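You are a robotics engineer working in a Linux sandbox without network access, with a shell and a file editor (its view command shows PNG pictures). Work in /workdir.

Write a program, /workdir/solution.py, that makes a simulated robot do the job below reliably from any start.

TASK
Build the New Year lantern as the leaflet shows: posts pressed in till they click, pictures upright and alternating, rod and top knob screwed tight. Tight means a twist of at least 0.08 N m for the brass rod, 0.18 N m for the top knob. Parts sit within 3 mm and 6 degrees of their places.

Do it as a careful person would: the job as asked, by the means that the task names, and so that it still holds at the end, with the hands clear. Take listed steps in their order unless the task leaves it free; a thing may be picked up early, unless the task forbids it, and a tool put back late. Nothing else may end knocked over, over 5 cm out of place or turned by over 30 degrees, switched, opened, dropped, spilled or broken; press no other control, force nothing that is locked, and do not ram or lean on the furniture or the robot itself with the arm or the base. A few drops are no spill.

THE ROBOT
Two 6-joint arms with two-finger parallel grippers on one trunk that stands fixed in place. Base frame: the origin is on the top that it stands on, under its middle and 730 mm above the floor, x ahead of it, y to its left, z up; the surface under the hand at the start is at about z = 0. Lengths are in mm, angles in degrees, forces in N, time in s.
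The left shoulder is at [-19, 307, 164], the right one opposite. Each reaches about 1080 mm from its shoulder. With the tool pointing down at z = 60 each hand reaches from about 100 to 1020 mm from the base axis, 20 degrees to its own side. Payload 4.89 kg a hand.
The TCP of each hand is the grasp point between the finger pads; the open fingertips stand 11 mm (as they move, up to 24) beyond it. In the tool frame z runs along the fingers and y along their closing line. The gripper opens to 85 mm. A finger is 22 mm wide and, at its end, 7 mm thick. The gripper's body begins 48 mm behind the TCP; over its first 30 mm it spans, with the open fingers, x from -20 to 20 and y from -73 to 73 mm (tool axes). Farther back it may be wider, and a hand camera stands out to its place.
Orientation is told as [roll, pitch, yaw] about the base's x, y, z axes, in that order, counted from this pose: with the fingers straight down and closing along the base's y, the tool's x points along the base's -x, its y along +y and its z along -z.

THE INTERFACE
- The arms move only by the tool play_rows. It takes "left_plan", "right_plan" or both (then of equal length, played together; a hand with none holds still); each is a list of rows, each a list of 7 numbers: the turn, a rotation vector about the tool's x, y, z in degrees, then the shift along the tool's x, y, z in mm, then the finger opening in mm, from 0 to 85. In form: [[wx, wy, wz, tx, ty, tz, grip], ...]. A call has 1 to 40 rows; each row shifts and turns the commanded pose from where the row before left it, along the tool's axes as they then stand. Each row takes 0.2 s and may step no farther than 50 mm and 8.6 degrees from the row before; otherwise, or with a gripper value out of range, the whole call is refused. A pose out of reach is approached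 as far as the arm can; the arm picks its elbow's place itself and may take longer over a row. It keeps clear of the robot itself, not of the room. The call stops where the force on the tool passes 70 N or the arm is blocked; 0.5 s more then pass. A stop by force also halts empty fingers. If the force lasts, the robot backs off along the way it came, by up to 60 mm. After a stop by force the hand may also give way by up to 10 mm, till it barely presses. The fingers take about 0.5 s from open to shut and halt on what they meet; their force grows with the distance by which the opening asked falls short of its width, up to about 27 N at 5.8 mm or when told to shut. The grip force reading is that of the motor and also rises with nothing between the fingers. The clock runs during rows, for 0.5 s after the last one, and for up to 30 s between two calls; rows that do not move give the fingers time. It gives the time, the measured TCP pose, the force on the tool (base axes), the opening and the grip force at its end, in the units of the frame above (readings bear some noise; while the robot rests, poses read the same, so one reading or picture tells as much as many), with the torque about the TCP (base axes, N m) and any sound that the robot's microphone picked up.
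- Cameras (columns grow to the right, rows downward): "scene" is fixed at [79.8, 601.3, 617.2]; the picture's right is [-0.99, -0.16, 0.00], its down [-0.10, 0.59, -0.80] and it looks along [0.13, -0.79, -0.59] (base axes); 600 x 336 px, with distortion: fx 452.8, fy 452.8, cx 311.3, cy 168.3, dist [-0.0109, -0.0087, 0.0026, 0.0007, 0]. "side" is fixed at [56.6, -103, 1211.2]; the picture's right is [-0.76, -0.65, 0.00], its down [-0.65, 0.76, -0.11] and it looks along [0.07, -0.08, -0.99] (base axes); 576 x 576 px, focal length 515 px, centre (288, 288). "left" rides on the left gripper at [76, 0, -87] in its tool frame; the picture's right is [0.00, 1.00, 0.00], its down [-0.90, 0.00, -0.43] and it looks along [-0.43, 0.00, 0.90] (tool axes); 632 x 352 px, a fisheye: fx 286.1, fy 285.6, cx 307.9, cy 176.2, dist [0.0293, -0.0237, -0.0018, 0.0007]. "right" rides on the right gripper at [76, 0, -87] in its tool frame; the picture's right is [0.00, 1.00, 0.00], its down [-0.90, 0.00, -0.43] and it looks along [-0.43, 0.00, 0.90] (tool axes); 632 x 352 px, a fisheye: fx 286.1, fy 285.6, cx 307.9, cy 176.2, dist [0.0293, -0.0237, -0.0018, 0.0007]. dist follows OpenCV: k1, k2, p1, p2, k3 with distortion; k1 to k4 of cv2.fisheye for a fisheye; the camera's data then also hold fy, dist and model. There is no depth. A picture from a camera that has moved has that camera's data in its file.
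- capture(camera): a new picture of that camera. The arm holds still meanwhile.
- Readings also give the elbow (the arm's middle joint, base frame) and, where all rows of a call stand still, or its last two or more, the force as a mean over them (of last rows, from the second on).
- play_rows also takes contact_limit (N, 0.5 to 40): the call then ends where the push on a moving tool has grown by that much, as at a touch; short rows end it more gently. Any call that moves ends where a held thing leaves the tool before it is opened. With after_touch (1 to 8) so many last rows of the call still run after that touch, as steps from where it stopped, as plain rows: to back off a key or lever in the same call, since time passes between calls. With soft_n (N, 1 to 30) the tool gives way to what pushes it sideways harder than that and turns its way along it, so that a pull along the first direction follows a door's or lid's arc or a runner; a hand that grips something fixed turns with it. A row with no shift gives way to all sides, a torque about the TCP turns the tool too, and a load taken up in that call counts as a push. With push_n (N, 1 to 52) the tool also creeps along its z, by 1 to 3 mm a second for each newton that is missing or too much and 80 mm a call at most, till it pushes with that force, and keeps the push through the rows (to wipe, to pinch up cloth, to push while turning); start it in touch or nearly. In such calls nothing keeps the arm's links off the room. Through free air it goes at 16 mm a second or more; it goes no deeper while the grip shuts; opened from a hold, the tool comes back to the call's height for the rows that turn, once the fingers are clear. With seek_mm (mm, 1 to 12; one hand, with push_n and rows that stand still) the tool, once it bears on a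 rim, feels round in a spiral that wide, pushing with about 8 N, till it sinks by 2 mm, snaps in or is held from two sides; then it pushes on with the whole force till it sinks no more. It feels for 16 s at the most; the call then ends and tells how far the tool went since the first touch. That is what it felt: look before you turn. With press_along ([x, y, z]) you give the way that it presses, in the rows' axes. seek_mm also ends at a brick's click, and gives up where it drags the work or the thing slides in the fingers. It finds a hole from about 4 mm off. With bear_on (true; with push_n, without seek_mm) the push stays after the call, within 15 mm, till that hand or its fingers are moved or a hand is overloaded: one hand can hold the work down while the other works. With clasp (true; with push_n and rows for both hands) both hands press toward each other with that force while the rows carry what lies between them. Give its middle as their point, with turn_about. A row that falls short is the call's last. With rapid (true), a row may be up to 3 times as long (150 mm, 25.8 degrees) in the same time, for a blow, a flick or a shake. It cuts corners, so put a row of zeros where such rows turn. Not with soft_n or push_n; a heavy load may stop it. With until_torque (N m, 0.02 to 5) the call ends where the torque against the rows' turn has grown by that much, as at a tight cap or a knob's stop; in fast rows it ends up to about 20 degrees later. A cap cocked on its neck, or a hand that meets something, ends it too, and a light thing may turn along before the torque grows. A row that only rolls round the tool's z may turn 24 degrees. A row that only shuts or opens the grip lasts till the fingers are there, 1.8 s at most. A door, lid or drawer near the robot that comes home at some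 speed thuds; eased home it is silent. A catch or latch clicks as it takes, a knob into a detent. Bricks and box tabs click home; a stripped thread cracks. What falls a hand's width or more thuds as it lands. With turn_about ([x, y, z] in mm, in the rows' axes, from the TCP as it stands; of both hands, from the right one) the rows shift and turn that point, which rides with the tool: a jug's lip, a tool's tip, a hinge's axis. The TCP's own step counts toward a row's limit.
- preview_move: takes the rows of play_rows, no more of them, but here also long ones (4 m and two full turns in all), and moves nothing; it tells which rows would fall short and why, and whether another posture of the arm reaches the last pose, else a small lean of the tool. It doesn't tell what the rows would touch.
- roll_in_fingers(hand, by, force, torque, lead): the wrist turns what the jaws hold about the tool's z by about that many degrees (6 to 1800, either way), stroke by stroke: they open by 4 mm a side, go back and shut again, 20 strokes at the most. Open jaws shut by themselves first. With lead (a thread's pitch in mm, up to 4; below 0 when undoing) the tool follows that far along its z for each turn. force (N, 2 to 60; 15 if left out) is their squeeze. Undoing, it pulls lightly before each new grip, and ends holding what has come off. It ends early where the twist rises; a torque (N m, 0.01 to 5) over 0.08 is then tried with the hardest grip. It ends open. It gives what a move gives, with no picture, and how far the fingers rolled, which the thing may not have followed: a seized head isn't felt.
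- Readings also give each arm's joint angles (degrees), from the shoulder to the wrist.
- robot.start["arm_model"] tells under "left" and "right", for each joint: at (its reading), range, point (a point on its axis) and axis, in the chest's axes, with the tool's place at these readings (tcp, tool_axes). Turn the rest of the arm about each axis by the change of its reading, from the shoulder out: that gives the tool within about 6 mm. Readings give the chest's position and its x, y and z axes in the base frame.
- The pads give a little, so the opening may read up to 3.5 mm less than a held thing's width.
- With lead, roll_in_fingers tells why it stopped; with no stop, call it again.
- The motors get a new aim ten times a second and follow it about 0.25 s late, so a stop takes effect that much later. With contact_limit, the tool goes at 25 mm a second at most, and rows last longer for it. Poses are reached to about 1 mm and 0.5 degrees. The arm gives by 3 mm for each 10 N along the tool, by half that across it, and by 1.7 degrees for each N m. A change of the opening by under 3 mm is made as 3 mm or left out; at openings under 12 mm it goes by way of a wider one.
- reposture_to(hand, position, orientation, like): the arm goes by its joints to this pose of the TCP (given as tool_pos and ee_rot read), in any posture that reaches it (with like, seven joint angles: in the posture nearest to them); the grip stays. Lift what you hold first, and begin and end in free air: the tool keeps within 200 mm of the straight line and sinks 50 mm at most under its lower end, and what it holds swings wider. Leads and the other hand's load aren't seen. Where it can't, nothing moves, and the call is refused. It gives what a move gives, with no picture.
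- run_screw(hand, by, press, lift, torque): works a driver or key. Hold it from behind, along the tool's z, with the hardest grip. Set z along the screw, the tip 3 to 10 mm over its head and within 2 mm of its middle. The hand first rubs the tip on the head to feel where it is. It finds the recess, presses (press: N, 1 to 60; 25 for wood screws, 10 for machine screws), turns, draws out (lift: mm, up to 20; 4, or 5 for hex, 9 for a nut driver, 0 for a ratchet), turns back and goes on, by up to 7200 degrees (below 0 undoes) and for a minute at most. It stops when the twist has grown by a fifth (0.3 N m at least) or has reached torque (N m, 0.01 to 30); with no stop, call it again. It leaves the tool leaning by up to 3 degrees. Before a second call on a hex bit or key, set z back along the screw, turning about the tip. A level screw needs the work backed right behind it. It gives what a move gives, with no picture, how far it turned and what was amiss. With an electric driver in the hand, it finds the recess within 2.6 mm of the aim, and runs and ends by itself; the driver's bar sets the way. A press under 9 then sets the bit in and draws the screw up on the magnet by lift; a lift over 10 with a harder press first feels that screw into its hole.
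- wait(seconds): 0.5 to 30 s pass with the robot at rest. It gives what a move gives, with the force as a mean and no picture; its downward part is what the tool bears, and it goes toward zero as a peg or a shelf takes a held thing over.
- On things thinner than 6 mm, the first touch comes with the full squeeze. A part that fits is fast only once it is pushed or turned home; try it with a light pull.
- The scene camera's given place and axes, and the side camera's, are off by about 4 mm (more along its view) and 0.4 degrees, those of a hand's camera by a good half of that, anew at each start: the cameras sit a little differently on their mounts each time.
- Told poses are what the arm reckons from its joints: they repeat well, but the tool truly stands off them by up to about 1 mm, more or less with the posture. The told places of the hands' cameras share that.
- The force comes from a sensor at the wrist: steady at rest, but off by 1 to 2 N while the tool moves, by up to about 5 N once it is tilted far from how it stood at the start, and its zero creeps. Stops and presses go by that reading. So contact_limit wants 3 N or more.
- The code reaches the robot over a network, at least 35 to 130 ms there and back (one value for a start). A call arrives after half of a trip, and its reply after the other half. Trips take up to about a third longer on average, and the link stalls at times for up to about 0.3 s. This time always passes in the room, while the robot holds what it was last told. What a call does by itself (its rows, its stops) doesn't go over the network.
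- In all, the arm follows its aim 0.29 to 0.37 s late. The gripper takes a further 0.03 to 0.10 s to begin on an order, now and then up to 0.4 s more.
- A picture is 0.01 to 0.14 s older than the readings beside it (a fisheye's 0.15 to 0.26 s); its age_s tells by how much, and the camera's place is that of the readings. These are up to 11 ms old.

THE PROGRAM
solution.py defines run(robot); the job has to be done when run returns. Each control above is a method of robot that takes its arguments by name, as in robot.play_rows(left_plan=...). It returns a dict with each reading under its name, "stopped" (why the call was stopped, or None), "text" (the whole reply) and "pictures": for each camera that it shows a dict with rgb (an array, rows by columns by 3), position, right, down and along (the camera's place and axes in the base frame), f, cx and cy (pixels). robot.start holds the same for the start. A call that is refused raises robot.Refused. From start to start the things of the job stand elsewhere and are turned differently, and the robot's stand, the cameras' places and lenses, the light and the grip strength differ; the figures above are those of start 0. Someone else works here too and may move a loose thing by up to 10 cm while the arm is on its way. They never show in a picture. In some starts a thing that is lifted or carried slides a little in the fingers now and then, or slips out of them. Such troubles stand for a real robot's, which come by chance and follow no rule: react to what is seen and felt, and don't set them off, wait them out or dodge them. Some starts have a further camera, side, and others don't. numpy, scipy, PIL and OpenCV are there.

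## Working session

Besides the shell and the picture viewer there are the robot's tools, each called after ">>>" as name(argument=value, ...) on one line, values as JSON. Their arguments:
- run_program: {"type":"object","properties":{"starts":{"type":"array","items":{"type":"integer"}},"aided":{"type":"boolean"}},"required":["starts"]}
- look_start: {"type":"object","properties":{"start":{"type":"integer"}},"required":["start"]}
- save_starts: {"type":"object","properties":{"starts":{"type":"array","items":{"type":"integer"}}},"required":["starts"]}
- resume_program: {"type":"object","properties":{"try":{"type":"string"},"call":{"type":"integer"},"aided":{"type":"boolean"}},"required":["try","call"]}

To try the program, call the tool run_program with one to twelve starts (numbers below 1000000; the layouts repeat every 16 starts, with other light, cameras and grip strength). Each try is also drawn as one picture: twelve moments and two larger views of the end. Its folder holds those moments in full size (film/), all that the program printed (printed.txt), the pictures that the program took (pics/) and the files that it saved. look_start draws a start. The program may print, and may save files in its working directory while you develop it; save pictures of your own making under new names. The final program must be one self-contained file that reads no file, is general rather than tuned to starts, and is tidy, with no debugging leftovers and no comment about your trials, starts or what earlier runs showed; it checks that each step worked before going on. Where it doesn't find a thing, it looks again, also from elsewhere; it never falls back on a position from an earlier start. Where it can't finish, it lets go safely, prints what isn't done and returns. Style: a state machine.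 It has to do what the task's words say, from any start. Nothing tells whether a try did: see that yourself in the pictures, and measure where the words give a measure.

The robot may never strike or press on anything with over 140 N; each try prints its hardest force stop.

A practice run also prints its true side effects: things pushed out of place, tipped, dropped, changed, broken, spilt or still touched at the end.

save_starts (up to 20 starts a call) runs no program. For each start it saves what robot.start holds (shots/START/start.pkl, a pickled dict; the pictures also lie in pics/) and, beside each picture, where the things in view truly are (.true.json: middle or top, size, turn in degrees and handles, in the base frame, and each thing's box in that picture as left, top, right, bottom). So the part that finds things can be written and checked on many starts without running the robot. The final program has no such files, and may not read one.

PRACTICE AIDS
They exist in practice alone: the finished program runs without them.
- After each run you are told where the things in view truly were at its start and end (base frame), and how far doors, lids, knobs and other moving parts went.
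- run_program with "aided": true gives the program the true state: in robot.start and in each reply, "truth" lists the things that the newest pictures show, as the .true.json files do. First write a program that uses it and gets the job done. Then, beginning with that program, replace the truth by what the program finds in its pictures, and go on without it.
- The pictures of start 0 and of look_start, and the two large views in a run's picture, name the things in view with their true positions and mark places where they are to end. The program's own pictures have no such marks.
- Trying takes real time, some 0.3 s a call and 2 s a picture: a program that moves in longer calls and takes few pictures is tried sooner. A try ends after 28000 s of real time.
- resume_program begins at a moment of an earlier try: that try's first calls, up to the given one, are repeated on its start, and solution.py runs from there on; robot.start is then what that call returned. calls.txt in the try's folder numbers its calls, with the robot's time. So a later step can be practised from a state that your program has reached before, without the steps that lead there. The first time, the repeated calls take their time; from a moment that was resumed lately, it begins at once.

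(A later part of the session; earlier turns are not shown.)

View /workdir/runs/039_start109/film.png

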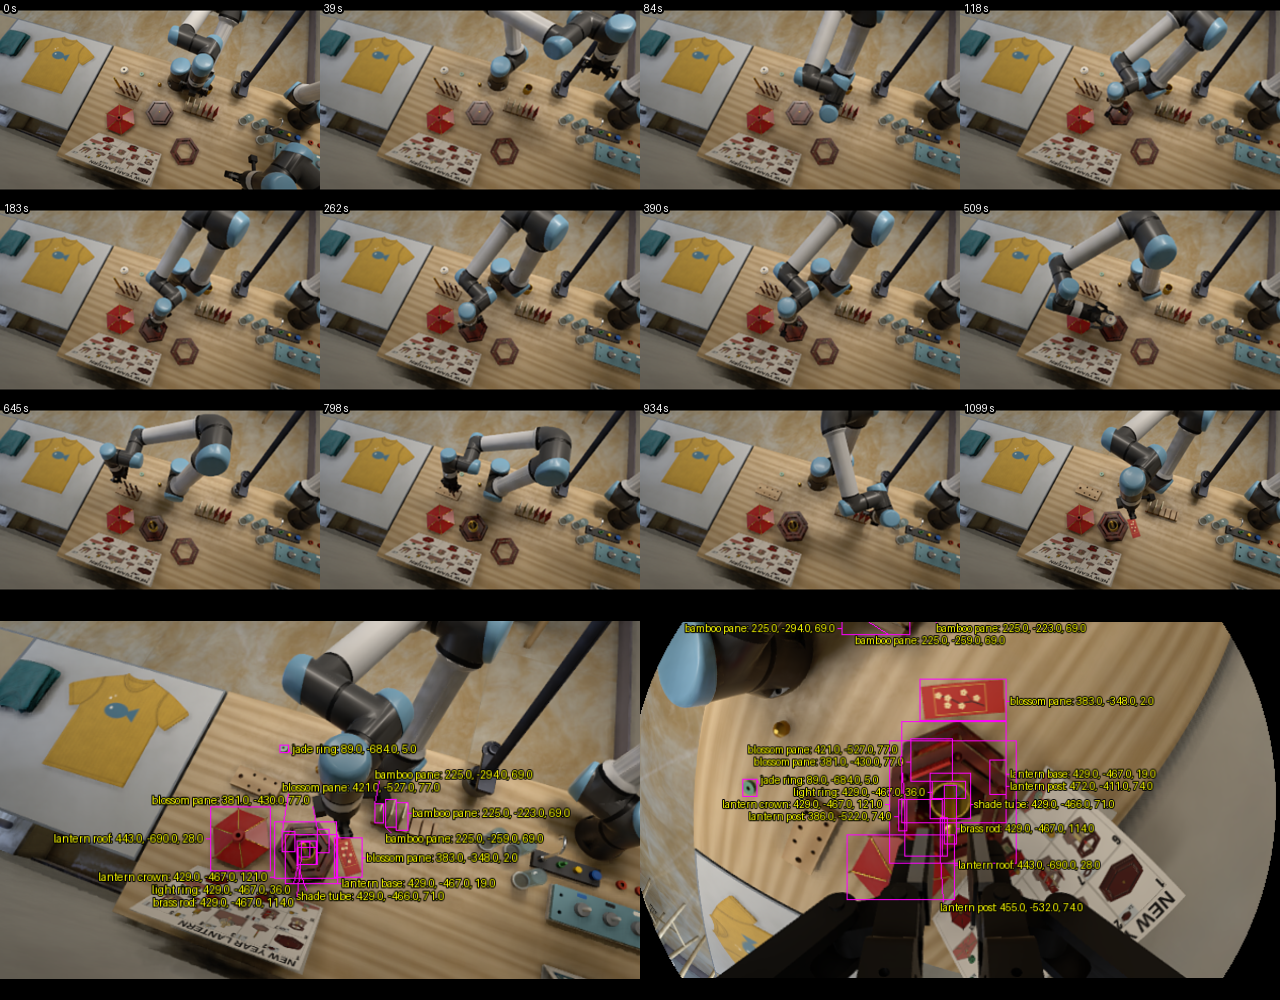

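```bash
cd /workdir && wc -l src/*.py && cat src/k_job.py
```

```text
   212 src/a_core.py
   308 src/b_world.py
   269 src/c_view.py
   195 src/d_parts.py
   157 src/e_find.py
   320 src/f_eye.py
   328 src/g_plan.py
   194 src/h_hand.py
   607 src/k_job.py
  2590 total


# ---------------------------------------------------------------- the job

class Step(collections.namedtuple("Step", "kind seats entry gates arrival short torque proud", defaults=(0, 0, 3.5))):
    """Where a part goes. Seats and heights are in the frame of what takes it.

    The part is carried to the height arrival, first meets what takes it at entry and passes tight openings at the
    gates. The fingers stop short of the seat by so much, and a screwed part is then tightened to the torque.
    It counts as seated where it seems to stand less than proud above its seat.
    """

    def above(self, height):
        """A height, counted from where the fingers stop."""
        return np.subtract(height, self.seats[0].p[2] + self.short)

    @property
    def column(self):
        """How far the hand comes straight down, and whether it must stand upright."""
        return self.above(self.arrival), self.torque > 0


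def on_axis(z):
    return [flat((0, 0), 0, z)]


def pane_step(kind, sides):
    return Step(kind, [side_place(k, BASE_TOP - 12) for k in sides], ROOF_SEAT, (ROOF_SEAT, BASE_TOP), 170, 8.7, 0, 7)


ROD_TOP, ROOF_SEAT = BASE_TOP + 175, CROWN_SEAT + 10
OVER_ROD = ROD_TOP + 30
POST_SEATS = [flat(POST_CIRCLE * heading(60 * k), 0, BASE_TOP - 10) for k in range(6)]
STEPS = [Step(ROD, on_axis(BASE_TOP), 37, (), 70, 8.3, 0.11),
         Step(RING, on_axis(BASE_TOP), ROD_TOP, (ROD_TOP, ROD_TOP - 20), OVER_ROD, proud=4),
         Step(TUBE, on_axis(BASE_TOP + 10), ROD_TOP, (BASE_TOP + 20,), OVER_ROD, proud=7),
         *6 * [Step(POST, POST_SEATS, BASE_TOP, (BASE_TOP,), 160, 2, proud=6)],
         Step(CROWN, on_axis(CROWN_SEAT), 132, (132, 128), OVER_ROD),
         *3 * [pane_step(BLOSSOM, (0, 2, 4))],
         *3 * [pane_step(BAMBOO, (1, 3, 5))],
         Step(ROOF, on_axis(ROOF_SEAT), ROD_TOP, (ROD_TOP - 35, ROD_TOP - 55, 140), OVER_ROD),
         Step(JADE, on_axis(ROOF_SEAT + 56), ROD_TOP, (ROD_TOP,), OVER_ROD),
         Step(KNOB, on_axis(ROOF_SEAT + 66), ROD_TOP, (), OVER_ROD, 7.4, 0.23)]
SHELVINGS = [*[Step(kind, [slot], 30, (30,), 150, proud=25) for kind in PANES for slot in RACK_SLOTS],
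             *[Step(POST, [hole], 20, (20,), 150, proud=25) for hole in POST_HOLES],
             Step(ROD, [ROD_HOLE], 20, (20,), 60, proud=25)]
LEAST_SCORE = {ROOF: 0.42, CROWN: 0.5, BASE: 0.45, RACK: 0.24, STAND: 0.25, TUBE: 0.35, RING: 0.3, JADE: 0.2,
               KNOB: 0.38}
PATIENCE = 12
AT_HOME = vec(40, 23)

# A part's trip by a move to a place, and the state that follows it.
Errand = collections.namedtuple("Errand", "part step move place then")


def on_table(kind, pose):
    level = pose.p[2]
    return Step(kind, [pose], level + 20, (level + 12,), level + 35)


class Job:
    """The state machine: each state does one piece of work and gives the next state.

    After a trouble the work goes on from the stage that it was in.
    """

    def __init__(self, robot):
        self.world = World()
        self.arm = Arm(robot, self.world)
        self.eye = Eye(self.arm, self.world)
        self.planner = Planner(self.arm, self.world)
        self.hand = Hand(self.arm, self.eye, self.planner)
        self.loose = {kind: Thing(kind) for kind in LEAST_SCORE}
        self.base, self.rack, self.stand = (self.loose[kind] for kind in (BASE, RACK, STAND))
        self.world.things = [*self.loose.values(), Thing(ROD, self.stand, ROD_HOLE),
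                             *[Thing(POST, self.stand, hole) for hole in POST_HOLES],
                             *[Thing(PANES[k // 3], self.rack, slot) for k, slot in enumerate(RACK_SLOTS)]]
        self.views, self.surveyed, self.table_edge = [], NO_SOLIDS, TABLE_LOW[1]
        self.homes, self.tracks = {}, NO_SOLIDS
        self.stage, self.troubles, self.missing = self.wake, 0, None
        self.errand = self.origin = self.unpressed = None

    def work(self):
        state = self.stage
        while state:
            note("state", self, state)
            self.world.haunts.clear()
            try:
                state = state()
            except Exception as trouble:
                print(f"Trouble: {trouble}.")
                note("trouble", trouble)
                self.troubles, self.missing = self.troubles + 1, getattr(trouble, "thing", None)
                state = self.recover
        self.report()

    def report(self):
        undone = [f"the {step.kind.name} is not in place" for step in STEPS[self.built:]]
        undone += ["a post has not clicked"] * bool(self.unpressed)
        undone += [f"the {holder.kind.name} is not back in its place" for holder in self.astray()]
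        print(f"Not done: {'; '.join(dict.fromkeys(undone))}." if undone else "The lantern is built.")

    # ---- finding the things

    def wake(self):
        """Raises both arms without swinging them, the left one looking about on its way out of the work."""
        arm = self.arm
        swing, roll = arm.joints[[0, 6]]
        if arm.joints[1] < -60:
            for lift, bend in ((-55, 25), (-30, 15), (0, 20)):
                arm.reposture("right", vec(swing, lift, 0, bend, lift + bend, 90, roll))
            arm.reposture("right", vec(40, 0, 0, 20, 20, 90, 40))
        else:
            arm.shift(max(0, 400 - arm.tool.p[2]) * UP)
        swing, roll = vec(arm.reply["left_joint angles"])[[0, 6]]
        for posture in ((0, 0, 70, 70, 90, roll), (0, 0, 70, 60, 100, 10), (-10, 0, 50, 15, 95, 10)):
            arm.reposture("left", vec(swing, posture))
            self.views.append(self.eye.snap("left"))
        arm.reposture("left", vec(swing, -20, 0, 40, 20, 90, 10))
        self.world.fixed = np.vstack([MAST, left_arm_balls(vec(arm.reply["left_joint angles"]))])
        return self.survey

    def survey(self):
        """Looks over the table; the shoulder only swings once the tall things near it are known."""
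        self.stage = self.survey
        seen, near = np.zeros(len(TABLE_SPOTS)), 1 + 2 * (np.linalg.norm(TABLE_SPOTS - ARM_BASE, axis=1) < 380)
        for _ in range(3):
            self.views += self.eye.look_round(4, seen, self.arm.joints[:1], near)
            self.take_stock()
            if self.rack.pose and self.stand.pose:
                self.views += self.eye.look_round(5, seen, None, near)
                self.take_stock()
                break
        if not (self.rack.pose and self.stand.pose):
            raise Trouble("the rack and the stand were not both found")
        return self.clear_rack

    def take_stock(self):
        """Finds every loose thing in the views, and what else stands on the table."""
        evidence, taken = Evidence(self.views), NO_SOLIDS
        for thing in self.loose.values():
            thing.put(None)
        for kind, thing in self.loose.items():
            riders = [(rider.kind, rider.seat) for rider in self.world.group(thing)[1:]]
            yaws = range(0, 360, 12) if riders else range(0, 60, 10) if kind.fold else (0,)
            pose, score = evidence.best(riders or [(kind, Pose())], yaws, taken)
            note("stock", thing, pose, score)
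            if score > LEAST_SCORE[kind]:
                thing.put(pose)
                taken = np.vstack([taken, thing.solids()])
        for thing in self.loose.values():
            if thing.pose and thing.kind.fold:
                self.eye.settle_on(self.views, thing)
        self.find_clutter(self.world.known())

    def find_clutter(self, surveyed):
        """Takes all that the first views show on the table, besides these solids, as being in the way."""
        self.surveyed = surveyed
        self.world.clutter, self.table_edge = clutter_seen(self.views, surveyed)

    # ---- choosing errands

    def goals(self, part, step, holder):
        """The poses at which the fingers may leave the part: those of the step's seats that no like part takes."""
        seats = [holder.pose @ seat if holder else seat for seat in step.seats]
        taken = [thing.pose(part.kind.middle) for thing in self.world.things
                 if thing.pose and thing is not part and thing.kind.blocks is part.kind.blocks]
        return [seat @ turned + step.short * UP for seat in seats for turned in symmetries(part.kind)
                if all(norm(seat(part.kind.middle) - middle) > 20 for middle in taken)]

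    def moves(self, part, step, holder):
        return self.planner.moves(part, self.goals(part, step, holder), *step.column)

    def plan(self, part, step, holder, moves=None):
        """The errand that does the step with this part, or None."""
        move = self.planner.passable(part, moves or self.moves(part, step, holder), step.column[0])
        if move is None:
            return None
        place = Thing(part.kind)
        place.put(move.goal, holder)
        return Errand(part, step, move, place, self.stage)

    def free_spots(self, thing, radius, keep_out=NO_SOLIDS):
        """The thing's own place and others, as far as they are clear out to the radius, and the room beyond that."""
        spots = np.array([(x, y, 0) for x in range(0, 720, 12) for y in range(-1140, 400, 12)], float)
        spots = np.vstack([thing.pose.p * (1, 1, 0), spots])
        others = np.vstack([self.world.solids(self.world.group(thing)), solid((0, 0), 0, 70), solid(ARM_BASE, 0, 100),
                            self.tracks, keep_out])
        gaps = np.minimum(footprint_gaps(spots, others), spots[:, 1] - self.table_edge - 30) - radius
        return spots[gaps > 0], gaps[gaps > 0]

    def shelvings(self, kind):
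        return [(step, self.rack if kind in PANES else self.stand) for step in SHELVINGS if step.kind is kind]

    def resting_steps(self, thing, keep_out):
        """Steps that put a thing aside, each with what then holds it: its holder, upright on the table, or lying."""
        kind, pose = thing.kind, thing.pose
        yield from ((step, shelf) for step, shelf in self.shelvings(kind) if thing.holder is not shelf)
        rests = [(Pose(), kind.radius, (pose.yaw,))] * (kind not in PANES)
        rests += [(kind.lying, kind.height / 2, range(0, 360, 30))] * bool(kind.lying and pose.tilt > 15)
        for rest, radius, yaws in rests:
            spots, gaps = self.free_spots(thing, radius + 14, keep_out)
            away, out = np.linalg.norm(spots - pose.p, axis=1), np.linalg.norm((spots - ARM_BASE)[:, :2], axis=1)
            cost = 0.2 * away + 1000 * (away < 30) + 2 * np.maximum(0, 350 - out) + np.maximum(0, out - 620)
            cost -= np.minimum(gaps, 56)
            for _ in range(min(8, len(cost))):
                spot = spots[cost.argmin()]
                cost[np.linalg.norm(spots - spot, axis=1) < 60] += 1000
                yield from ((on_table(kind, flat(spot, yaw) @ rest), None) for yaw in yaws)

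    def parking(self, thing, keep_out=NO_SOLIDS, suits=lambda: True):
        """An errand that puts a thing aside where it suits, or lays it where it can be stood up from; or None."""
        start, held = (thing.holder, thing.seat), self.arm.held
        if thing is not held and not self.planner.takings(thing):
            return None
        standing = []
        for step, holder in list(self.resting_steps(thing, keep_out)):
            goals, stands, self.arm.held = self.goals(thing, step, holder), step.seats[0].tilt < 15, None
            thing.put(goals[0] if goals else thing.pose, holder)
            suited = goals and (suits() or not stands and any(self.plan(thing, *way) for way in standing[:4]))
            (thing.holder, thing.seat), self.arm.held = start, held
            standing += [(step, holder)] * bool(suited and stands)
            errand = suited and self.plan(thing, step, holder)
            if errand:
                return errand
        return None

    def detour(self, errand):
        """Sets out on an errand that only prepares the work; those count against the patience."""
        self.troubles, self.errand = self.troubles + 1, errand
        return self.fetch if self.troubles <= PATIENCE else self.recover

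    # ---- making room

    def shoulder_gap(self, holder, pose):
        """The room between the swinging shoulder and what the holder holds, were it at this pose."""
        riders = self.world.group(holder)[1:]
        edges = [rider.seat((x * rider.kind.radius, 0, 0)) for rider in riders for x in (-1, 0, 1)]
        away = np.linalg.norm((pose(np.reshape(edges, (-1, 3))) - ARM_BASE)[:, :2], axis=1)
        return away.min(initial=1e3) - SHOULDER_SWEEP

    def plan_tow(self, holder, lack, ignore=()):
        panes = self.world.group(holder)[1:] if holder is self.rack else []
        return self.planner.tow(holder, panes or [holder], lack, self.table_edge, ignore)

    def make_room(self, holder, suits=lambda pose: True):
        """Slides a holder out of the shoulder's sweep to a pose that suits, or sets out to move a part that hinders
        that. Gives the next state, or None where neither can be done."""
        riders = self.world.group(holder)[1:]

        def lack(pose):
            off_mast = min(norm((pose @ rider.seat).p[:2]) for rider in riders)
            return max(0, 150 - off_mast, 12 - self.shoulder_gap(holder, pose)) or float(not suits(pose))

        tow = self.plan_tow(holder, lack)
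        if tow:
            self.troubles += 1
            self.homes.setdefault(holder, holder.pose)
            self.tracks = np.vstack([self.tracks, *map(holder.solids, [holder.pose] + tow.path)])
            self.hand.tow(holder, tow)
            return self.stage if self.troubles <= PATIENCE else self.recover
        near = [thing for thing in self.loose.values() if thing.pose and not thing.holder and
                thing not in (self.rack, self.stand) and len(self.world.group(thing)) == 1]
        for thing in sorted(near, key=lambda thing: norm(thing.pose.p - holder.pose.p))[:4]:
            tow = self.plan_tow(holder, lack, [thing])
            errand = tow and self.parking(thing, np.vstack([holder.solids(pose) for pose in tow.path]))
            if errand:
                return self.detour(errand)
        return None

    def clear_rack(self):
        self.stage = self.clear_rack
        return self.shoulder_gap(self.rack, self.rack.pose) < 5 and self.make_room(self.rack) or self.calibrate

    def calibrate(self):
        """Calibrates the camera on the base where it stands, unless that keeps going wrong."""
        self.stage = self.calibrate
        if not self.base.pose:
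            raise Missing(self.base, "has not been seen")
        if self.troubles < PATIENCE / 2:
            self.eye.calibrate(self.base)
        self.troubles = 0
        return self.place_base

    def rehearse(self):
        """The least merit among the best moves of all the steps, were the lantern built where the base now stands."""
        kept, least = [(thing, thing.holder, thing.seat) for thing in self.world.things], 2.0
< truncated lines 299-325 >
...      if cost.min(initial=math.inf) == math.inf or best[0] > 0.7:
                break
            spot = spots[cost.argmin()]
            cost[np.linalg.norm(spots - spot, axis=1) < 40] = math.inf
            stays = norm(spot - start.p) < 1
            errand = None if stays else self.plan(base, on_table(BASE, flat(spot, start.yaw)), None)
            if stays or errand:
                base.put(start if stays else errand.place.pose)
                best = max(best, (self.rehearse(), errand), key=lambda option: option[0])
                note("site", spot, best[0])
                base.put(start)
        if best[0] <= 0:
            raise Trouble("there is no place to build the lantern")
        self.errand = best[1] and best[1]._replace(then=self.measure_site)
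        return self.fetch if self.errand else self.measure_site

    def measure_site(self):
        self.stage = self.measure_site
        if not self.eye.calibrate(self.base):
            raise Trouble("there is no room to look at the base")
        self.troubles = 0
        return self.next_step

    # ---- building

    @property
    def built(self):
        """How many steps are done."""
        return len(self.world.group(self.base)) - 1

    def parts_for(self, step):
        return [thing for thing in self.world.things if thing.kind is step.kind and thing.holder is not self.base]

    def choose(self, step, parts):
        """The one of the parts that is best taken next for the step, and its moves."""
        best = (parts[0], [])
        for part in sorted((part for part in parts if part.pose), key=lambda part: -norm(part.pose.p - ARM_BASE)):
            moves = self.moves(part, step, self.base)
            if moves and (not best[1] or moves[0].merit > best[1][0].merit):
                best = (part, moves)
            if moves and moves[0].merit > 0.7:
                break
        return best

    def next_step(self):
        """Chooses how to do the next step: straight away, or by standing its part where it is better taken."""
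        self.stage = self.next_step
        if self.unpressed:
            return self.press
        if self.built == len(STEPS):
            return self.tidy
        step = STEPS[self.built]
        parts = [part for part in self.parts_for(step) if part.pose]
        if not parts:
            raise Missing(self.parts_for(step)[0], "has not been seen")
        shelved = [part for part in parts if part.holder in (self.rack, self.stand)]
        strays = sorted((part for part in parts if part not in shelved), key=lambda part: part is not self.arm.held)
        for group in [[part] for part in strays] + [shelved] * bool(shelved):
            part, moves = self.choose(step, group)
            self.errand = moves and self.plan(part, step, self.base, moves)
            if not self.errand or self.errand.move.merit < 0.45:
                least = 0.3 + (self.errand.move.merit if self.errand else 0)
                aside = self.parking(part, suits=lambda: any(move.merit > least
                                                             for move in self.moves(part, step, self.base)))
                if aside:
                    return self.detour(aside)
            if self.errand:
                return self.fetch
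            if part is self.arm.held:
                raise Trouble(f"there is nowhere to put the {step.kind.name}")
        return self.unblock

    def unblock(self):
        """Slides a holder that keeps the hand from the next part, or pushes that part to a better place."""
        step = STEPS[self.built]
        for holder in (self.stand, self.rack):
            parts = [part for part in self.parts_for(step) if part.holder is holder]
            if parts or self.shoulder_gap(holder, holder.pose) < 5:
                state = self.make_room(holder, lambda at: not parts or self.planner.access(parts[0], holder, at) > 0.5)
                if state:
                    return state
        part = next((part for part in self.parts_for(step) if part.holder is None), None)
        if part is None:
            raise Trouble(f"there is no way to take the {step.kind.name}")
        sure, part.just_found = part.just_found, False
        walled_in = self.planner.access(part, self.base, None) >= 0
        beside = norm((part.pose(part.kind.middle) - self.base.pose.p)[:2]) < 200
        for thing in ([part] * (beside or not walled_in) + [self.base] * walled_in) * sure:
            shove = self.planner.shove(thing, part)
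            if shove:
                self.hand.shove(thing, shove)
                raise Missing(thing, "had to be pushed aside")
        raise Missing(part, "cannot be taken as it seems to lie")

    def fetch(self):
        """Takes the errand's part; one that is already in its thread is only gripped."""
        part, step, move, place, _ = self.errand
        note("move", part, move)
        if part is self.arm.held:
            return self.bring
        self.origin, off = part.pose, part.pose.p - place.pose.p
        if step.torque and norm(off[:2]) < 4 and off[2] < -2:
            self.hand.approach(part, move.grip, move.way_in)
            self.hand.close_on(part, move.grip, move.way_in)
            return self.tighten
        self.hand.take(part, move.grip, move.way_in)
        return self.bring

    def over(self, height):
        """The tool pose that holds the errand's part over its place, at this height on what takes it."""
        return self.hand.tool_for(self.errand.place.pose) + self.errand.step.above(height) * UP

    def bring(self):
        """Carries the part to just over its place and measures both from there."""
        arm, hand, eye, (part, step, _, place, _) = self.arm, self.hand, self.eye, self.errand
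        if place.holder is self.base and part.kind.radius > 27 and self.troubles:
            for past_part in eye.look_about(place.pose.p, 300, [(0, 1, 0)]):
                eye.confirm(past_part, self.base, disc(12), range(-6, 7, 2))
        hand.go(self.over(step.arrival))
        if step.arrival > step.entry + HOVER + 12 and not arm.line(self.over(step.entry + HOVER), 5, contact_limit=5):
            raise Missing(place.holder)
        if part.kind is not BASE:
            view = eye.snap()
            hand.measure_held(view)
            if place.holder and part.kind is not ROOF:
                before = place.holder.pose
                eye.confirm(view, place.holder, disc(8), (-3, -1.5, 0, 1.5, 3))
                if part.kind in (RING, TUBE):  # they hide so much of the base that the view only shows it is there
                    self.base.put(before)
        unsure = step.torque or hand.doubt > 1 or self.troubles
        return self.gauge if unsure and place.holder and part.kind in GAUGE_ASIDE else self.fit

    def gauge(self):
        """Finds by touch how far the part hangs down, and measures it again."""
        step, place = self.errand.step, self.errand.place
        self.hand.gauge(place.pose + step.above(BASE_TOP if step is STEPS[0] else step.entry) * UP)
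        self.hand.measure_held(self.eye.snap(), gauged=True)
        return self.fit(gauged=True)

    def fit(self, gauged=False):
        """Lowers the part into its place and lets go of it, unless it is to be screwed."""
        arm, hand, (part, step, move, place, _) = self.arm, self.hand, self.errand
        gates, arm.snapped = step.above(step.gates), False
        arm.settle(self.over(step.entry + (5 if gauged else 11)), 0.4 if place.holder else 2)
        if place.holder is None:
            hand.lower(hand.tool_for(place.pose), gates, limit=5 if part.kind is BASE else 3.5, beyond=4)
        else:
            sure, beyond = gauged or part.kind not in GAUGE_ASIDE, 0 if part.kind in PANES and step.short else 2.5
            within = step.above(step.entry) / 2 if step.torque else 2.5
            tool = hand.feel_in(place.pose, gates, beyond, within, NUDGES * sure)
            if tool is None and sure:
                raise Trouble(f"the {part.kind.name} does not go in")
            if tool is None:
                arm.line(self.over(step.entry + HOVER), 8)
                return self.gauge
            if step.torque:
                return self.tighten
            if part.kind is POST and place.holder is self.base:
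                if not arm.snapped:
                    hand.lower(tool, (), limit=13, beyond=8)
                self.unpressed = None if arm.snapped else part
        hand.let_go(place.pose - step.short * UP if place.holder else part.kind.resting(place.pose), place.holder)
        arm.shift(BACK_OFF * move.way_out, 12)
        return self.press if self.unpressed else self.check

    def press(self):
        post = self.unpressed
        if not self.hand.press(post.pose((0, 0, POST.height + 2)), 48):
            raise Missing(post, "did not click")
        self.unpressed = None
        return self.check

    def tighten(self):
        part, step, move, place, _ = self.errand
        self.arm.held = None
        part.put(place.pose - step.short * UP)
        tight = self.hand.screw(step.torque)
        self.arm.set_fingers(move.grip.opening)
        self.arm.shift(BACK_OFF * move.way_out, 12)
        if not tight:
            raise Missing(part, "does not come tight")
        part.put(part.pose, self.base)
        return self.check

    def sits(self, part, step, views):
        """Whether the views show the part as deep in its seat as it should be."""
        seat, heights = part.seat, np.linspace(-3 * UP, 16 * UP, 20)
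        found = views and self.eye.measure(views, part, heights, slack=vec(0.5, 0.5, 3, 0.5, 0.5, 0))
        proud, part.seat = part.seat.p[2] - seat.p[2], seat
        note("check", part, found, proud)
        return found and proud < step.proud

    def check(self):
        """Looks whether the part is where it was left; where that seems not so, also from other sides."""
        eye, (part, step, _, place, then) = self.eye, self.errand
        view = eye.snap()
        eye.confirm(view, place.holder or part, disc(8, 1.2), range(-30, 30, 2) if step.torque else range(-8, 9, 2))
        if place.holder is self.base:
            sits = part.kind is POST or self.sits(part, step, [view])
            if not (sits or self.sits(part, step, eye.look_about(part.pose(2 * part.kind.middle), 230))):
                raise Missing(part, "does not seem to sit in its place")
            self.troubles, self.planner.failed = 0, []
        return then

    # ---- after a trouble

    def recover(self):
        """Draws back; where the troubles do not end, gives up the stage for the tidying or the finish."""
        if self.troubles > PATIENCE:
            self.troubles, self.missing = 0, None
            self.stage = {self.tidy: self.finish, self.finish: None}.get(self.stage, self.tidy)
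        if self.stage is None:
            return None
        self.hand.draw_back()
        return self.search if self.missing else self.resume

    def search(self):
        """Finds the missing thing anew; a part that turns out to sit in a seat counts as put there."""
        thing, errand, self.missing = self.missing, self.errand, None
        last, seatings, guesses = thing.pose, self.shelvings(thing.kind), [thing.pose]
        if errand and errand.part is thing:
            guesses += [self.origin, errand.place.pose - errand.step.short * UP]
            if errand.place.holder and (thing.holder is self.base or not errand.step.torque):
                seatings.append((errand.step, errand.place.holder))
        thing.put(last)
        self.unpressed = None if thing is self.unpressed else self.unpressed
        if self.eye.search(thing, [pose for pose in guesses if last and pose and norm((pose.p - last.p)[:2]) < 40]):
            self.lodge(thing, seatings)
            if not last:
                self.find_clutter(np.vstack([self.surveyed, thing.solids()]))
            if thing is self.base and not self.built and self.stage in (self.measure_site, self.next_step):
                self.stage = self.place_base
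        else:
            print(f"The {thing.kind.name} was not found.")
            thing.put(last if thing in (self.base, self.rack, self.stand) else None)
        return self.resume

    def lodge(self, part, seatings):
        for step, holder in seatings:
            for seat in (goal - step.short * UP for goal in self.goals(part, step, holder)):
                x, y, z = seat.inverse()(part.pose.p)
                twisted = seat.gap_to(part.pose)[1] if part.kind.fold else part.pose.tilt
                if abs(x) < (15 if holder is self.rack else 3) and abs(y) < 3 and -25 < z < step.proud and twisted < 5:
                    part.put(seat if holder is self.base else part.pose - z * UP, holder)
                    part.just_found = holder is not self.base
                    self.unpressed = part if part.kind is POST and holder is self.base else self.unpressed
                    return

    def resume(self):
        """Goes on with the stage; first puts down what is held, unless the stage is to try again with it."""
        held = self.arm.held
        again = self.stage == self.next_step and self.errand and self.errand.place.holder is self.base
        if held is None or self.stage == self.finish or again and self.troubles % 3:
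            return self.stage
        self.errand = self.parking(held)
        if not self.errand:
            raise Trouble(f"there is nowhere to put the {held.kind.name}")
        return self.fetch

    # ---- ending

    def homesick(self, holder, share, pose):
        """By how much a holder at this pose would be farther from its home than this share of what will do."""
        return np.maximum(0, pose.gap_to(self.homes[holder]) - share * AT_HOME) @ (1, 1.6)

    def astray(self):
        return [holder for holder in self.homes if self.homesick(holder, 1, holder.pose)]

    def tidy(self):
        """Slides the rack and the stand back to where they stood."""
        self.stage = self.tidy
        for holder, share in itertools.product(reversed(self.homes), (0.5, 0.85)):
            lack = functools.partial(self.homesick, holder, share)
            tow = lack(holder.pose) > 6 and self.plan_tow(holder, lack)
            if tow:
                self.troubles += 1
                self.hand.tow(holder, tow)
                return self.tidy if self.troubles <= PATIENCE else self.finish
        return self.finish

    def finish(self):
        """Sets down what may still be held, and takes the hand well away from the lantern."""
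        self.stage, arm = self.finish, self.arm
        if arm.held:
            self.hand.lower(arm.aim - arm.held.points[:, 2].min() * UP, limit=4)
            self.hand.let_go(arm.held.pose)
            arm.shift(BACK_OFF * UP, 12)
        if self.base.pose:
            self.eye.look_at(self.base.pose((0, 0, 100)), 400)
        return None


def run(robot):
    Job(robot).work()
```

```bash
cd /workdir && cat runs/039_start111/printed.txt; ls runs/039_start111 runs/039_start111/pics | tail -30; ls runs/039_start111/pics | wc -l
```

```text
Trouble: the post does not go in.
Trouble: the post does not go in.
Trouble: the post does not go in.
Trouble: the post does not go in.
Trouble: the stand is not where it was.
Trouble: there is no way to take the post.
Trouble: there is no way to take the post.
Trouble: there is no way to take the post.
Trouble: there is no way to take the post.
Trouble: there is no way to take the post.
Trouble: there is no way to take the post.
Trouble: there is no way to take the post.
Trouble: there is no way to take the post.
624_right.json
624_right.png
626_right.json
626_right.png
628_right.json
628_right.png
630_right.json
630_right.png
633_right.json
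633_right.png
636_right.json
636_right.png
638_right.json
638_right.png
640_right.json
640_right.png
642_right.json
642_right.png
644_right.json
644_right.png
646_right.json
646_right.png
648_right.json
648_right.png
650_right.json
650_right.png
652_right.json
652_right.png
654_right.json
654_right.png
190
```

```bash
cd /workdir && sed -n 295,330p src/k_job.py; cat src/h_hand.py
```

```text
                least = min(least, 0.05 if beside < 0 <= alone else 2.0) if moves else -1.0
            if least < 0:
                break
            least = min([least] + [move.merit for move in moves[:1]])
            part.put(moves[0].goal - step.short * UP if moves else self.base.pose @ step.seats[0], self.base)
        for thing, holder, seat in kept:
            thing.holder, thing.seat = holder, seat
        return least

    def place_base(self):
        """Chooses a pose for the base at which every step can be done, and sets out to take it there."""
        self.stage, base, start = self.place_base, self.base, self.base.pose
        spots, gaps = self.free_spots(base, BASE.radius + 4)
        away, out = np.linalg.norm(spots - start.p, axis=1), np.linalg.norm((spots - ARM_BASE)[:, :2], axis=1)
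        cost = (0.1 * away - 45 * (away < 1) + 1.2 * np.maximum(0, 365 - out) + 0.15 * np.maximum(0, out - 520) -
                0.8 * np.minimum(gaps, 26) + np.maximum(0, 290 - np.linalg.norm(spots, axis=1)))
        cost[(out < SHOULDER_SWEEP + ROOF.radius + 8) | (out > 800)] = math.inf
        best = (0.0, None)
        for _ in range(6 + 3 * self.troubles):
            if cost.min(initial=math.inf) == math.inf or best[0] > 0.7:
                break
            spot = spots[cost.argmin()]
            cost[np.linalg.norm(spots - spot, axis=1) < 40] = math.inf
            stays = norm(spot - start.p) < 1
            errand = None if stays else self.plan(base, on_table(BASE, flat(spot, start.yaw)), None)
            if stays or errand:
                base.put(start if stays else errand.place.pose)
                best = max(best, (self.rehearse(), errand), key=lambda option: option[0])
                note("site", spot, best[0])
                base.put(start)
        if best[0] <= 0:
            raise Trouble("there is no place to build the lantern")
        self.errand = best[1] and best[1]._replace(then=self.measure_site)
        return self.fetch if self.errand else self.measure_site

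    def measure_site(self):


# ---------------------------------------------------------------- handling the parts

NUDGES = [reach * heading(40 * reach + 360 * k / count)
          for reach, count in ((0.7, 6), (1.4, 6), (2.2, 9), (3.1, 12)) for k in range(count)]
SLIDES = np.linspace(0 * UP, -20 * UP, 21)
HOVER = 24.0
# A picture hardly shows how far these parts have slid down in the fingers; a touch this far from their place does.
GAUGE_ASIDE = {ROD: 22, POST: 12, BLOSSOM: 10, BAMBOO: 10, KNOB: 8.5}


class Hand:
    """Takes, fits, presses and screws the parts."""

    def __init__(self, arm, eye, planner):
        self.arm, self.eye, self.planner, self.world = arm, eye, planner, arm.world
        self.doubt = 1.0

    def go(self, tool):
        try:
            self.arm.travel(tool)
        except Trouble as trouble:
            self.planner.failed += [] if isinstance(trouble, Missing) else [tool]
            raise

    def approach(self, thing, grip, way_in):
        """Brings the open fingers near the thing and measures it from there; a pane is not looked at edge-on."""
        arm, eye, near = self.arm, self.eye, thing.pose @ grip.tool + BACK_OFF * way_in
        arm.opening = grip.opening
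        if thing.kind in PANES and grip.width < 10:
            room, asides = arm.room(), [near + side * near.R[:, 1] + 10 * UP for side in (-62, 62, -40, 40, -25, 25)]
            near = next((tool for tool in asides if np.all(room(joints_for(tool)) > (10, 6, 4))), near)
        self.go(near)
        view = eye.snap()
        if thing.holder is None:
            turns = range(-6, 7, 2) if (thing.kind.fold or thing.pose.tilt > 15) and not thing.just_found else (0,)
            eye.confirm(view, thing, disc(3 if thing.just_found else 16, 1.25), turns)
            return
        eye.confirm(view, thing.holder, disc(12, 1.5), (-4, -2, 0, 2, 4))
        play = thing.kind in PANES
        along_slot = np.outer(np.linspace(-12, 12, 25) * play, thing.pose.R[:, 0])
        eye.confirm(view, thing, along_slot, slack=vec(3, 0.4, 0, 0.5, 0.1, 0.3) * play)

    def close_on(self, thing, grip, way_in):
        """Closes the fingers on a thing that has just been measured."""
        arm, tool = self.arm, thing.pose @ grip.tool
        arm.ease(tool + (BACK_OFF - 8) * way_in)
        if not arm.line(tool, 5, contact_limit=5) and norm(arm.tool.p - tool.p) > 1.5:
            arm.shift(BACK_OFF / 2 * way_in, 10)
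            self.planner.failed.append(tool + 5 * UP)
            raise Missing(thing, "cannot be reached as it seemed")
        arm.set_fingers(grip.width - 3.5 if thing.kind is TUBE else 0)
        note("grasp", thing, grip, arm)
        if not max(arm.opening + 0.6, 0.85 * grip.width - 2) < arm.gap < grip.width + 3:
            arm.set_fingers(grip.opening)
            arm.shift(BACK_OFF * way_in, 15)
            raise Missing(thing, "is not between the fingers")

    def take(self, thing, grip, way_in):
        """Measures a thing, grips it and lifts it free."""
        arm = self.arm
        self.approach(thing, grip, way_in)
        lift, self.doubt = self.planner.lift(thing), 1.0 if thing.pose.tilt < 4 else 2.5
        self.close_on(thing, grip, way_in)
        meant, found = grip.tool.inverse(), arm.tool.inverse() @ thing.pose
        swivel = turn(rotvec_of(found.R @ meant.R.T) * (0, 1, 0))
        thing.put(arm.tool @ Pose((found.p[0], meant.p[1], found.p[2]), swivel @ meant.R), arm)
        arm.held, arm.grip = thing, grip
        arm.least_gap = max(arm.opening + 0.25 * (arm.gap - arm.opening), arm.gap - 3)
        lifted = arm.aim + lift * UP
        if not arm.line(lifted, 10):
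            arm.line(lifted + 20 * UP, 10)

    def let_go(self, pose, holder=None):
        thing, self.arm.held = self.arm.held, None
        thing.put(pose, holder)
        self.arm.set_fingers(self.arm.grip.opening)

    def draw_back(self):
        """Lifts the hand, with what it holds, out of whatever it may be in, but no farther than to a touch."""
        arm = self.arm
        arm.aim = arm.tool
        if not arm.held and arm.gap > arm.opening + 1:
            arm.set_fingers(arm.gap + 10)
        if arm.room()(arm.joints)[0] < 15:
            arm.shift((self.planner.lift(arm.held) if arm.held else 40) * UP, 5, contact_limit=8)

    def tow(self, holder, tow):
        """Slides a holder over the table."""
        arm = self.arm
        self.approach(tow.handle, tow.grip, tow.way_in)
        self.close_on(tow.handle, tow.grip, tow.way_in)
        hold = holder.pose.inverse() @ arm.tool
        tools = [holder.pose @ tow.path[0].inverse() @ pose @ hold for pose in tow.path]
        arm.play([a.towards(b, k / 4) for a, b in zip(tools, tools[1:]) for k in (1, 2, 3, 4)], contact_limit=10)
        pose = arm.tool @ hold.inverse()
        holder.put(flat(pose.p, pose.yaw))
        arm.set_fingers(tow.grip.opening)
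        arm.shift(BACK_OFF * UP, 12)
        self.eye.confirm(self.eye.snap(), holder, disc(14, 1.5), range(-6, 7, 2))

    def shove(self, thing, shove):
        """Pushes a thing over the table with the shut fingertips."""
        arm = self.arm
        arm.opening = 0.0
        self.go(shove.tool + BACK_OFF * shove.way_in)
        arm.ease(shove.tool)
        arm.line(shove.tool + shove.stroke, 5, contact_limit=6)
        thing.put(thing.pose + (arm.tool.p - shove.tool.p) * (1, 1, 0))
        arm.shift(BACK_OFF * shove.way_out, 12)

    def measure_held(self, view, gauged=False):
        """Finds how the held thing sits in the fingers: about as it was taken, unless it clearly looks slid."""
        thing, doubt = self.arm.held, self.doubt
        turns, twist = (np.arange(-15, 16, 1.5), 2) if thing.kind is ROOF else ((0,), 0.5 * bool(thing.kind.fold))
        seen = self.eye.sighting([view], [thing], disc(0), turns, doubt * vec(0.8, 0.8, 0.2, 0.3, 0.3, twist))
        if not gauged and (doubt > 1 or thing.kind not in GAUGE_ASIDE):
            slides = SLIDES if doubt == 1 else disc(20, 1.5)[:, :2] @ self.arm.tool.R[:, ::2].T
            slid = self.eye.sighting([view], [thing], slides, turns, doubt * vec(0.3, 0.3, 3, 0.2, 0.2, twist))
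            seen = slid if slid.on_edges > seen.on_edges + 0.12 else seen
        note("measure", thing, seen.pose, seen.on_edges, seen.tone, [view], None, seen.good)
        if seen.good:
            thing.put(seen.pose, self.arm)

    def gauge(self, pose):
        """Touches the held thing down on the surface beside this pose, which tells how far it hangs down."""
        arm, thing, tool = self.arm, self.arm.held, self.tool_for(pose)
        aside = GAUGE_ASIDE[thing.kind] * (pose if thing.kind in PANES else tool).R[:, 1] * (1, 1, 0)
        merit = self.planner.judge(arm.gap, [thing])
        tool = max(tool + aside, tool - aside, key=lambda beside: merit([beside]))
        arm.ease(tool + (arm.aim.p[2] - tool.p[2]) * UP)
        above = arm.aim
        self.lower(tool, limit=4, beyond=12)
        thing.put(thing.pose + (pose.p[2] - thing.pose.p[2]) * UP, arm)
        arm.line(above, 10)

    def tool_for(self, pose):
        """The tool pose that holds the held thing at this pose."""
        return pose @ self.arm.held.seat.inverse()

    def lower(self, tool, gates=(), limit=5.0, beyond=1.5):
        """Goes straight down to the tool pose, slowly past the gates; gives the height at which a touch stopped it."""
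        heights, z = [], self.arm.aim.p[2] - tool.p[2]
        while z > -beyond:
            z = max(-beyond, z - np.clip(np.abs(z - vec(gates, 0)).min() - 4, 1.2, 4.8))
            heights.append(z)
        self.arm.play([tool + z * UP for z in heights], contact_limit=limit)
        note("lower", self.arm, tool)
        return self.arm.tool.p[2] - tool.p[2]

    def feel_in(self, goal, gates, beyond, within, nudges):
        """Lowers the held thing to its goal, nudging it about where it catches. Gives the tool pose there, or None."""
        arm, caught = self.arm, math.inf
        tool = centre = self.tool_for(goal)
        stretch = vec(2, 0.8, 0) if arm.held.kind in PANES else 1.0
        while True:
            left = self.lower(tool, vec(gates, caught), beyond=beyond)
            if left < max(within, min(gates, default=0) - 3.5) or arm.snapped and arm.held.kind is POST:
                return tool
            if left < caught - 3:
                caught, centre, untried = left, tool, list(nudges)
            if not untried:
                return None
            tool = centre + goal.R @ (untried.pop(0) * stretch)
            arm.play([arm.aim + 3 * UP] + 2 * [tool + (caught + 3) * UP])

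    def press(self, top, force):
        """Presses straight down on a point with the shut fingertips; tells whether it snapped."""
        arm = self.arm
        merit = self.planner.judge(0, ())
        tools = [Pose(top + fingertip(0) * UP, tool_axes(yaw)) for yaw in range(0, 360, 15)]
        tool = max(tools, key=lambda at: merit([at + z * UP for z in (12, 30, 50)]) - at.gap_to(arm.tool)[1] / 400)
        arm.opening, arm.snapped = 0.0, False
        self.go(tool + 30 * UP)
        arm.ease(tool + 8 * UP)
        self.lower(tool, limit=6, beyond=12)
        for push in (force * 0.5, force * 0.75, force):
            if not arm.snapped:
                arm.play([arm.aim] * 8, push_n=push)
        arm.line(tool + 45 * UP, 15)
        return arm.snapped

    def screw(self, torque):
        """Turns what is between the fingers, and leaves them open; tells whether it came this tight."""
        arm = self.arm
        for _ in range(5):
            arm.reply = arm.robot.roll_in_fingers(hand="right", by=1080, force=15, torque=torque, lead=1.25)
            arm.aim, arm.opening = arm.tool, min(arm.gap, 85.0)
            note("screw", arm)
            why = arm.reply["stopped"] or ""
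            if "torque asked for" in why or "nothing" in why:
                return "torque asked for" in why
        return False
```

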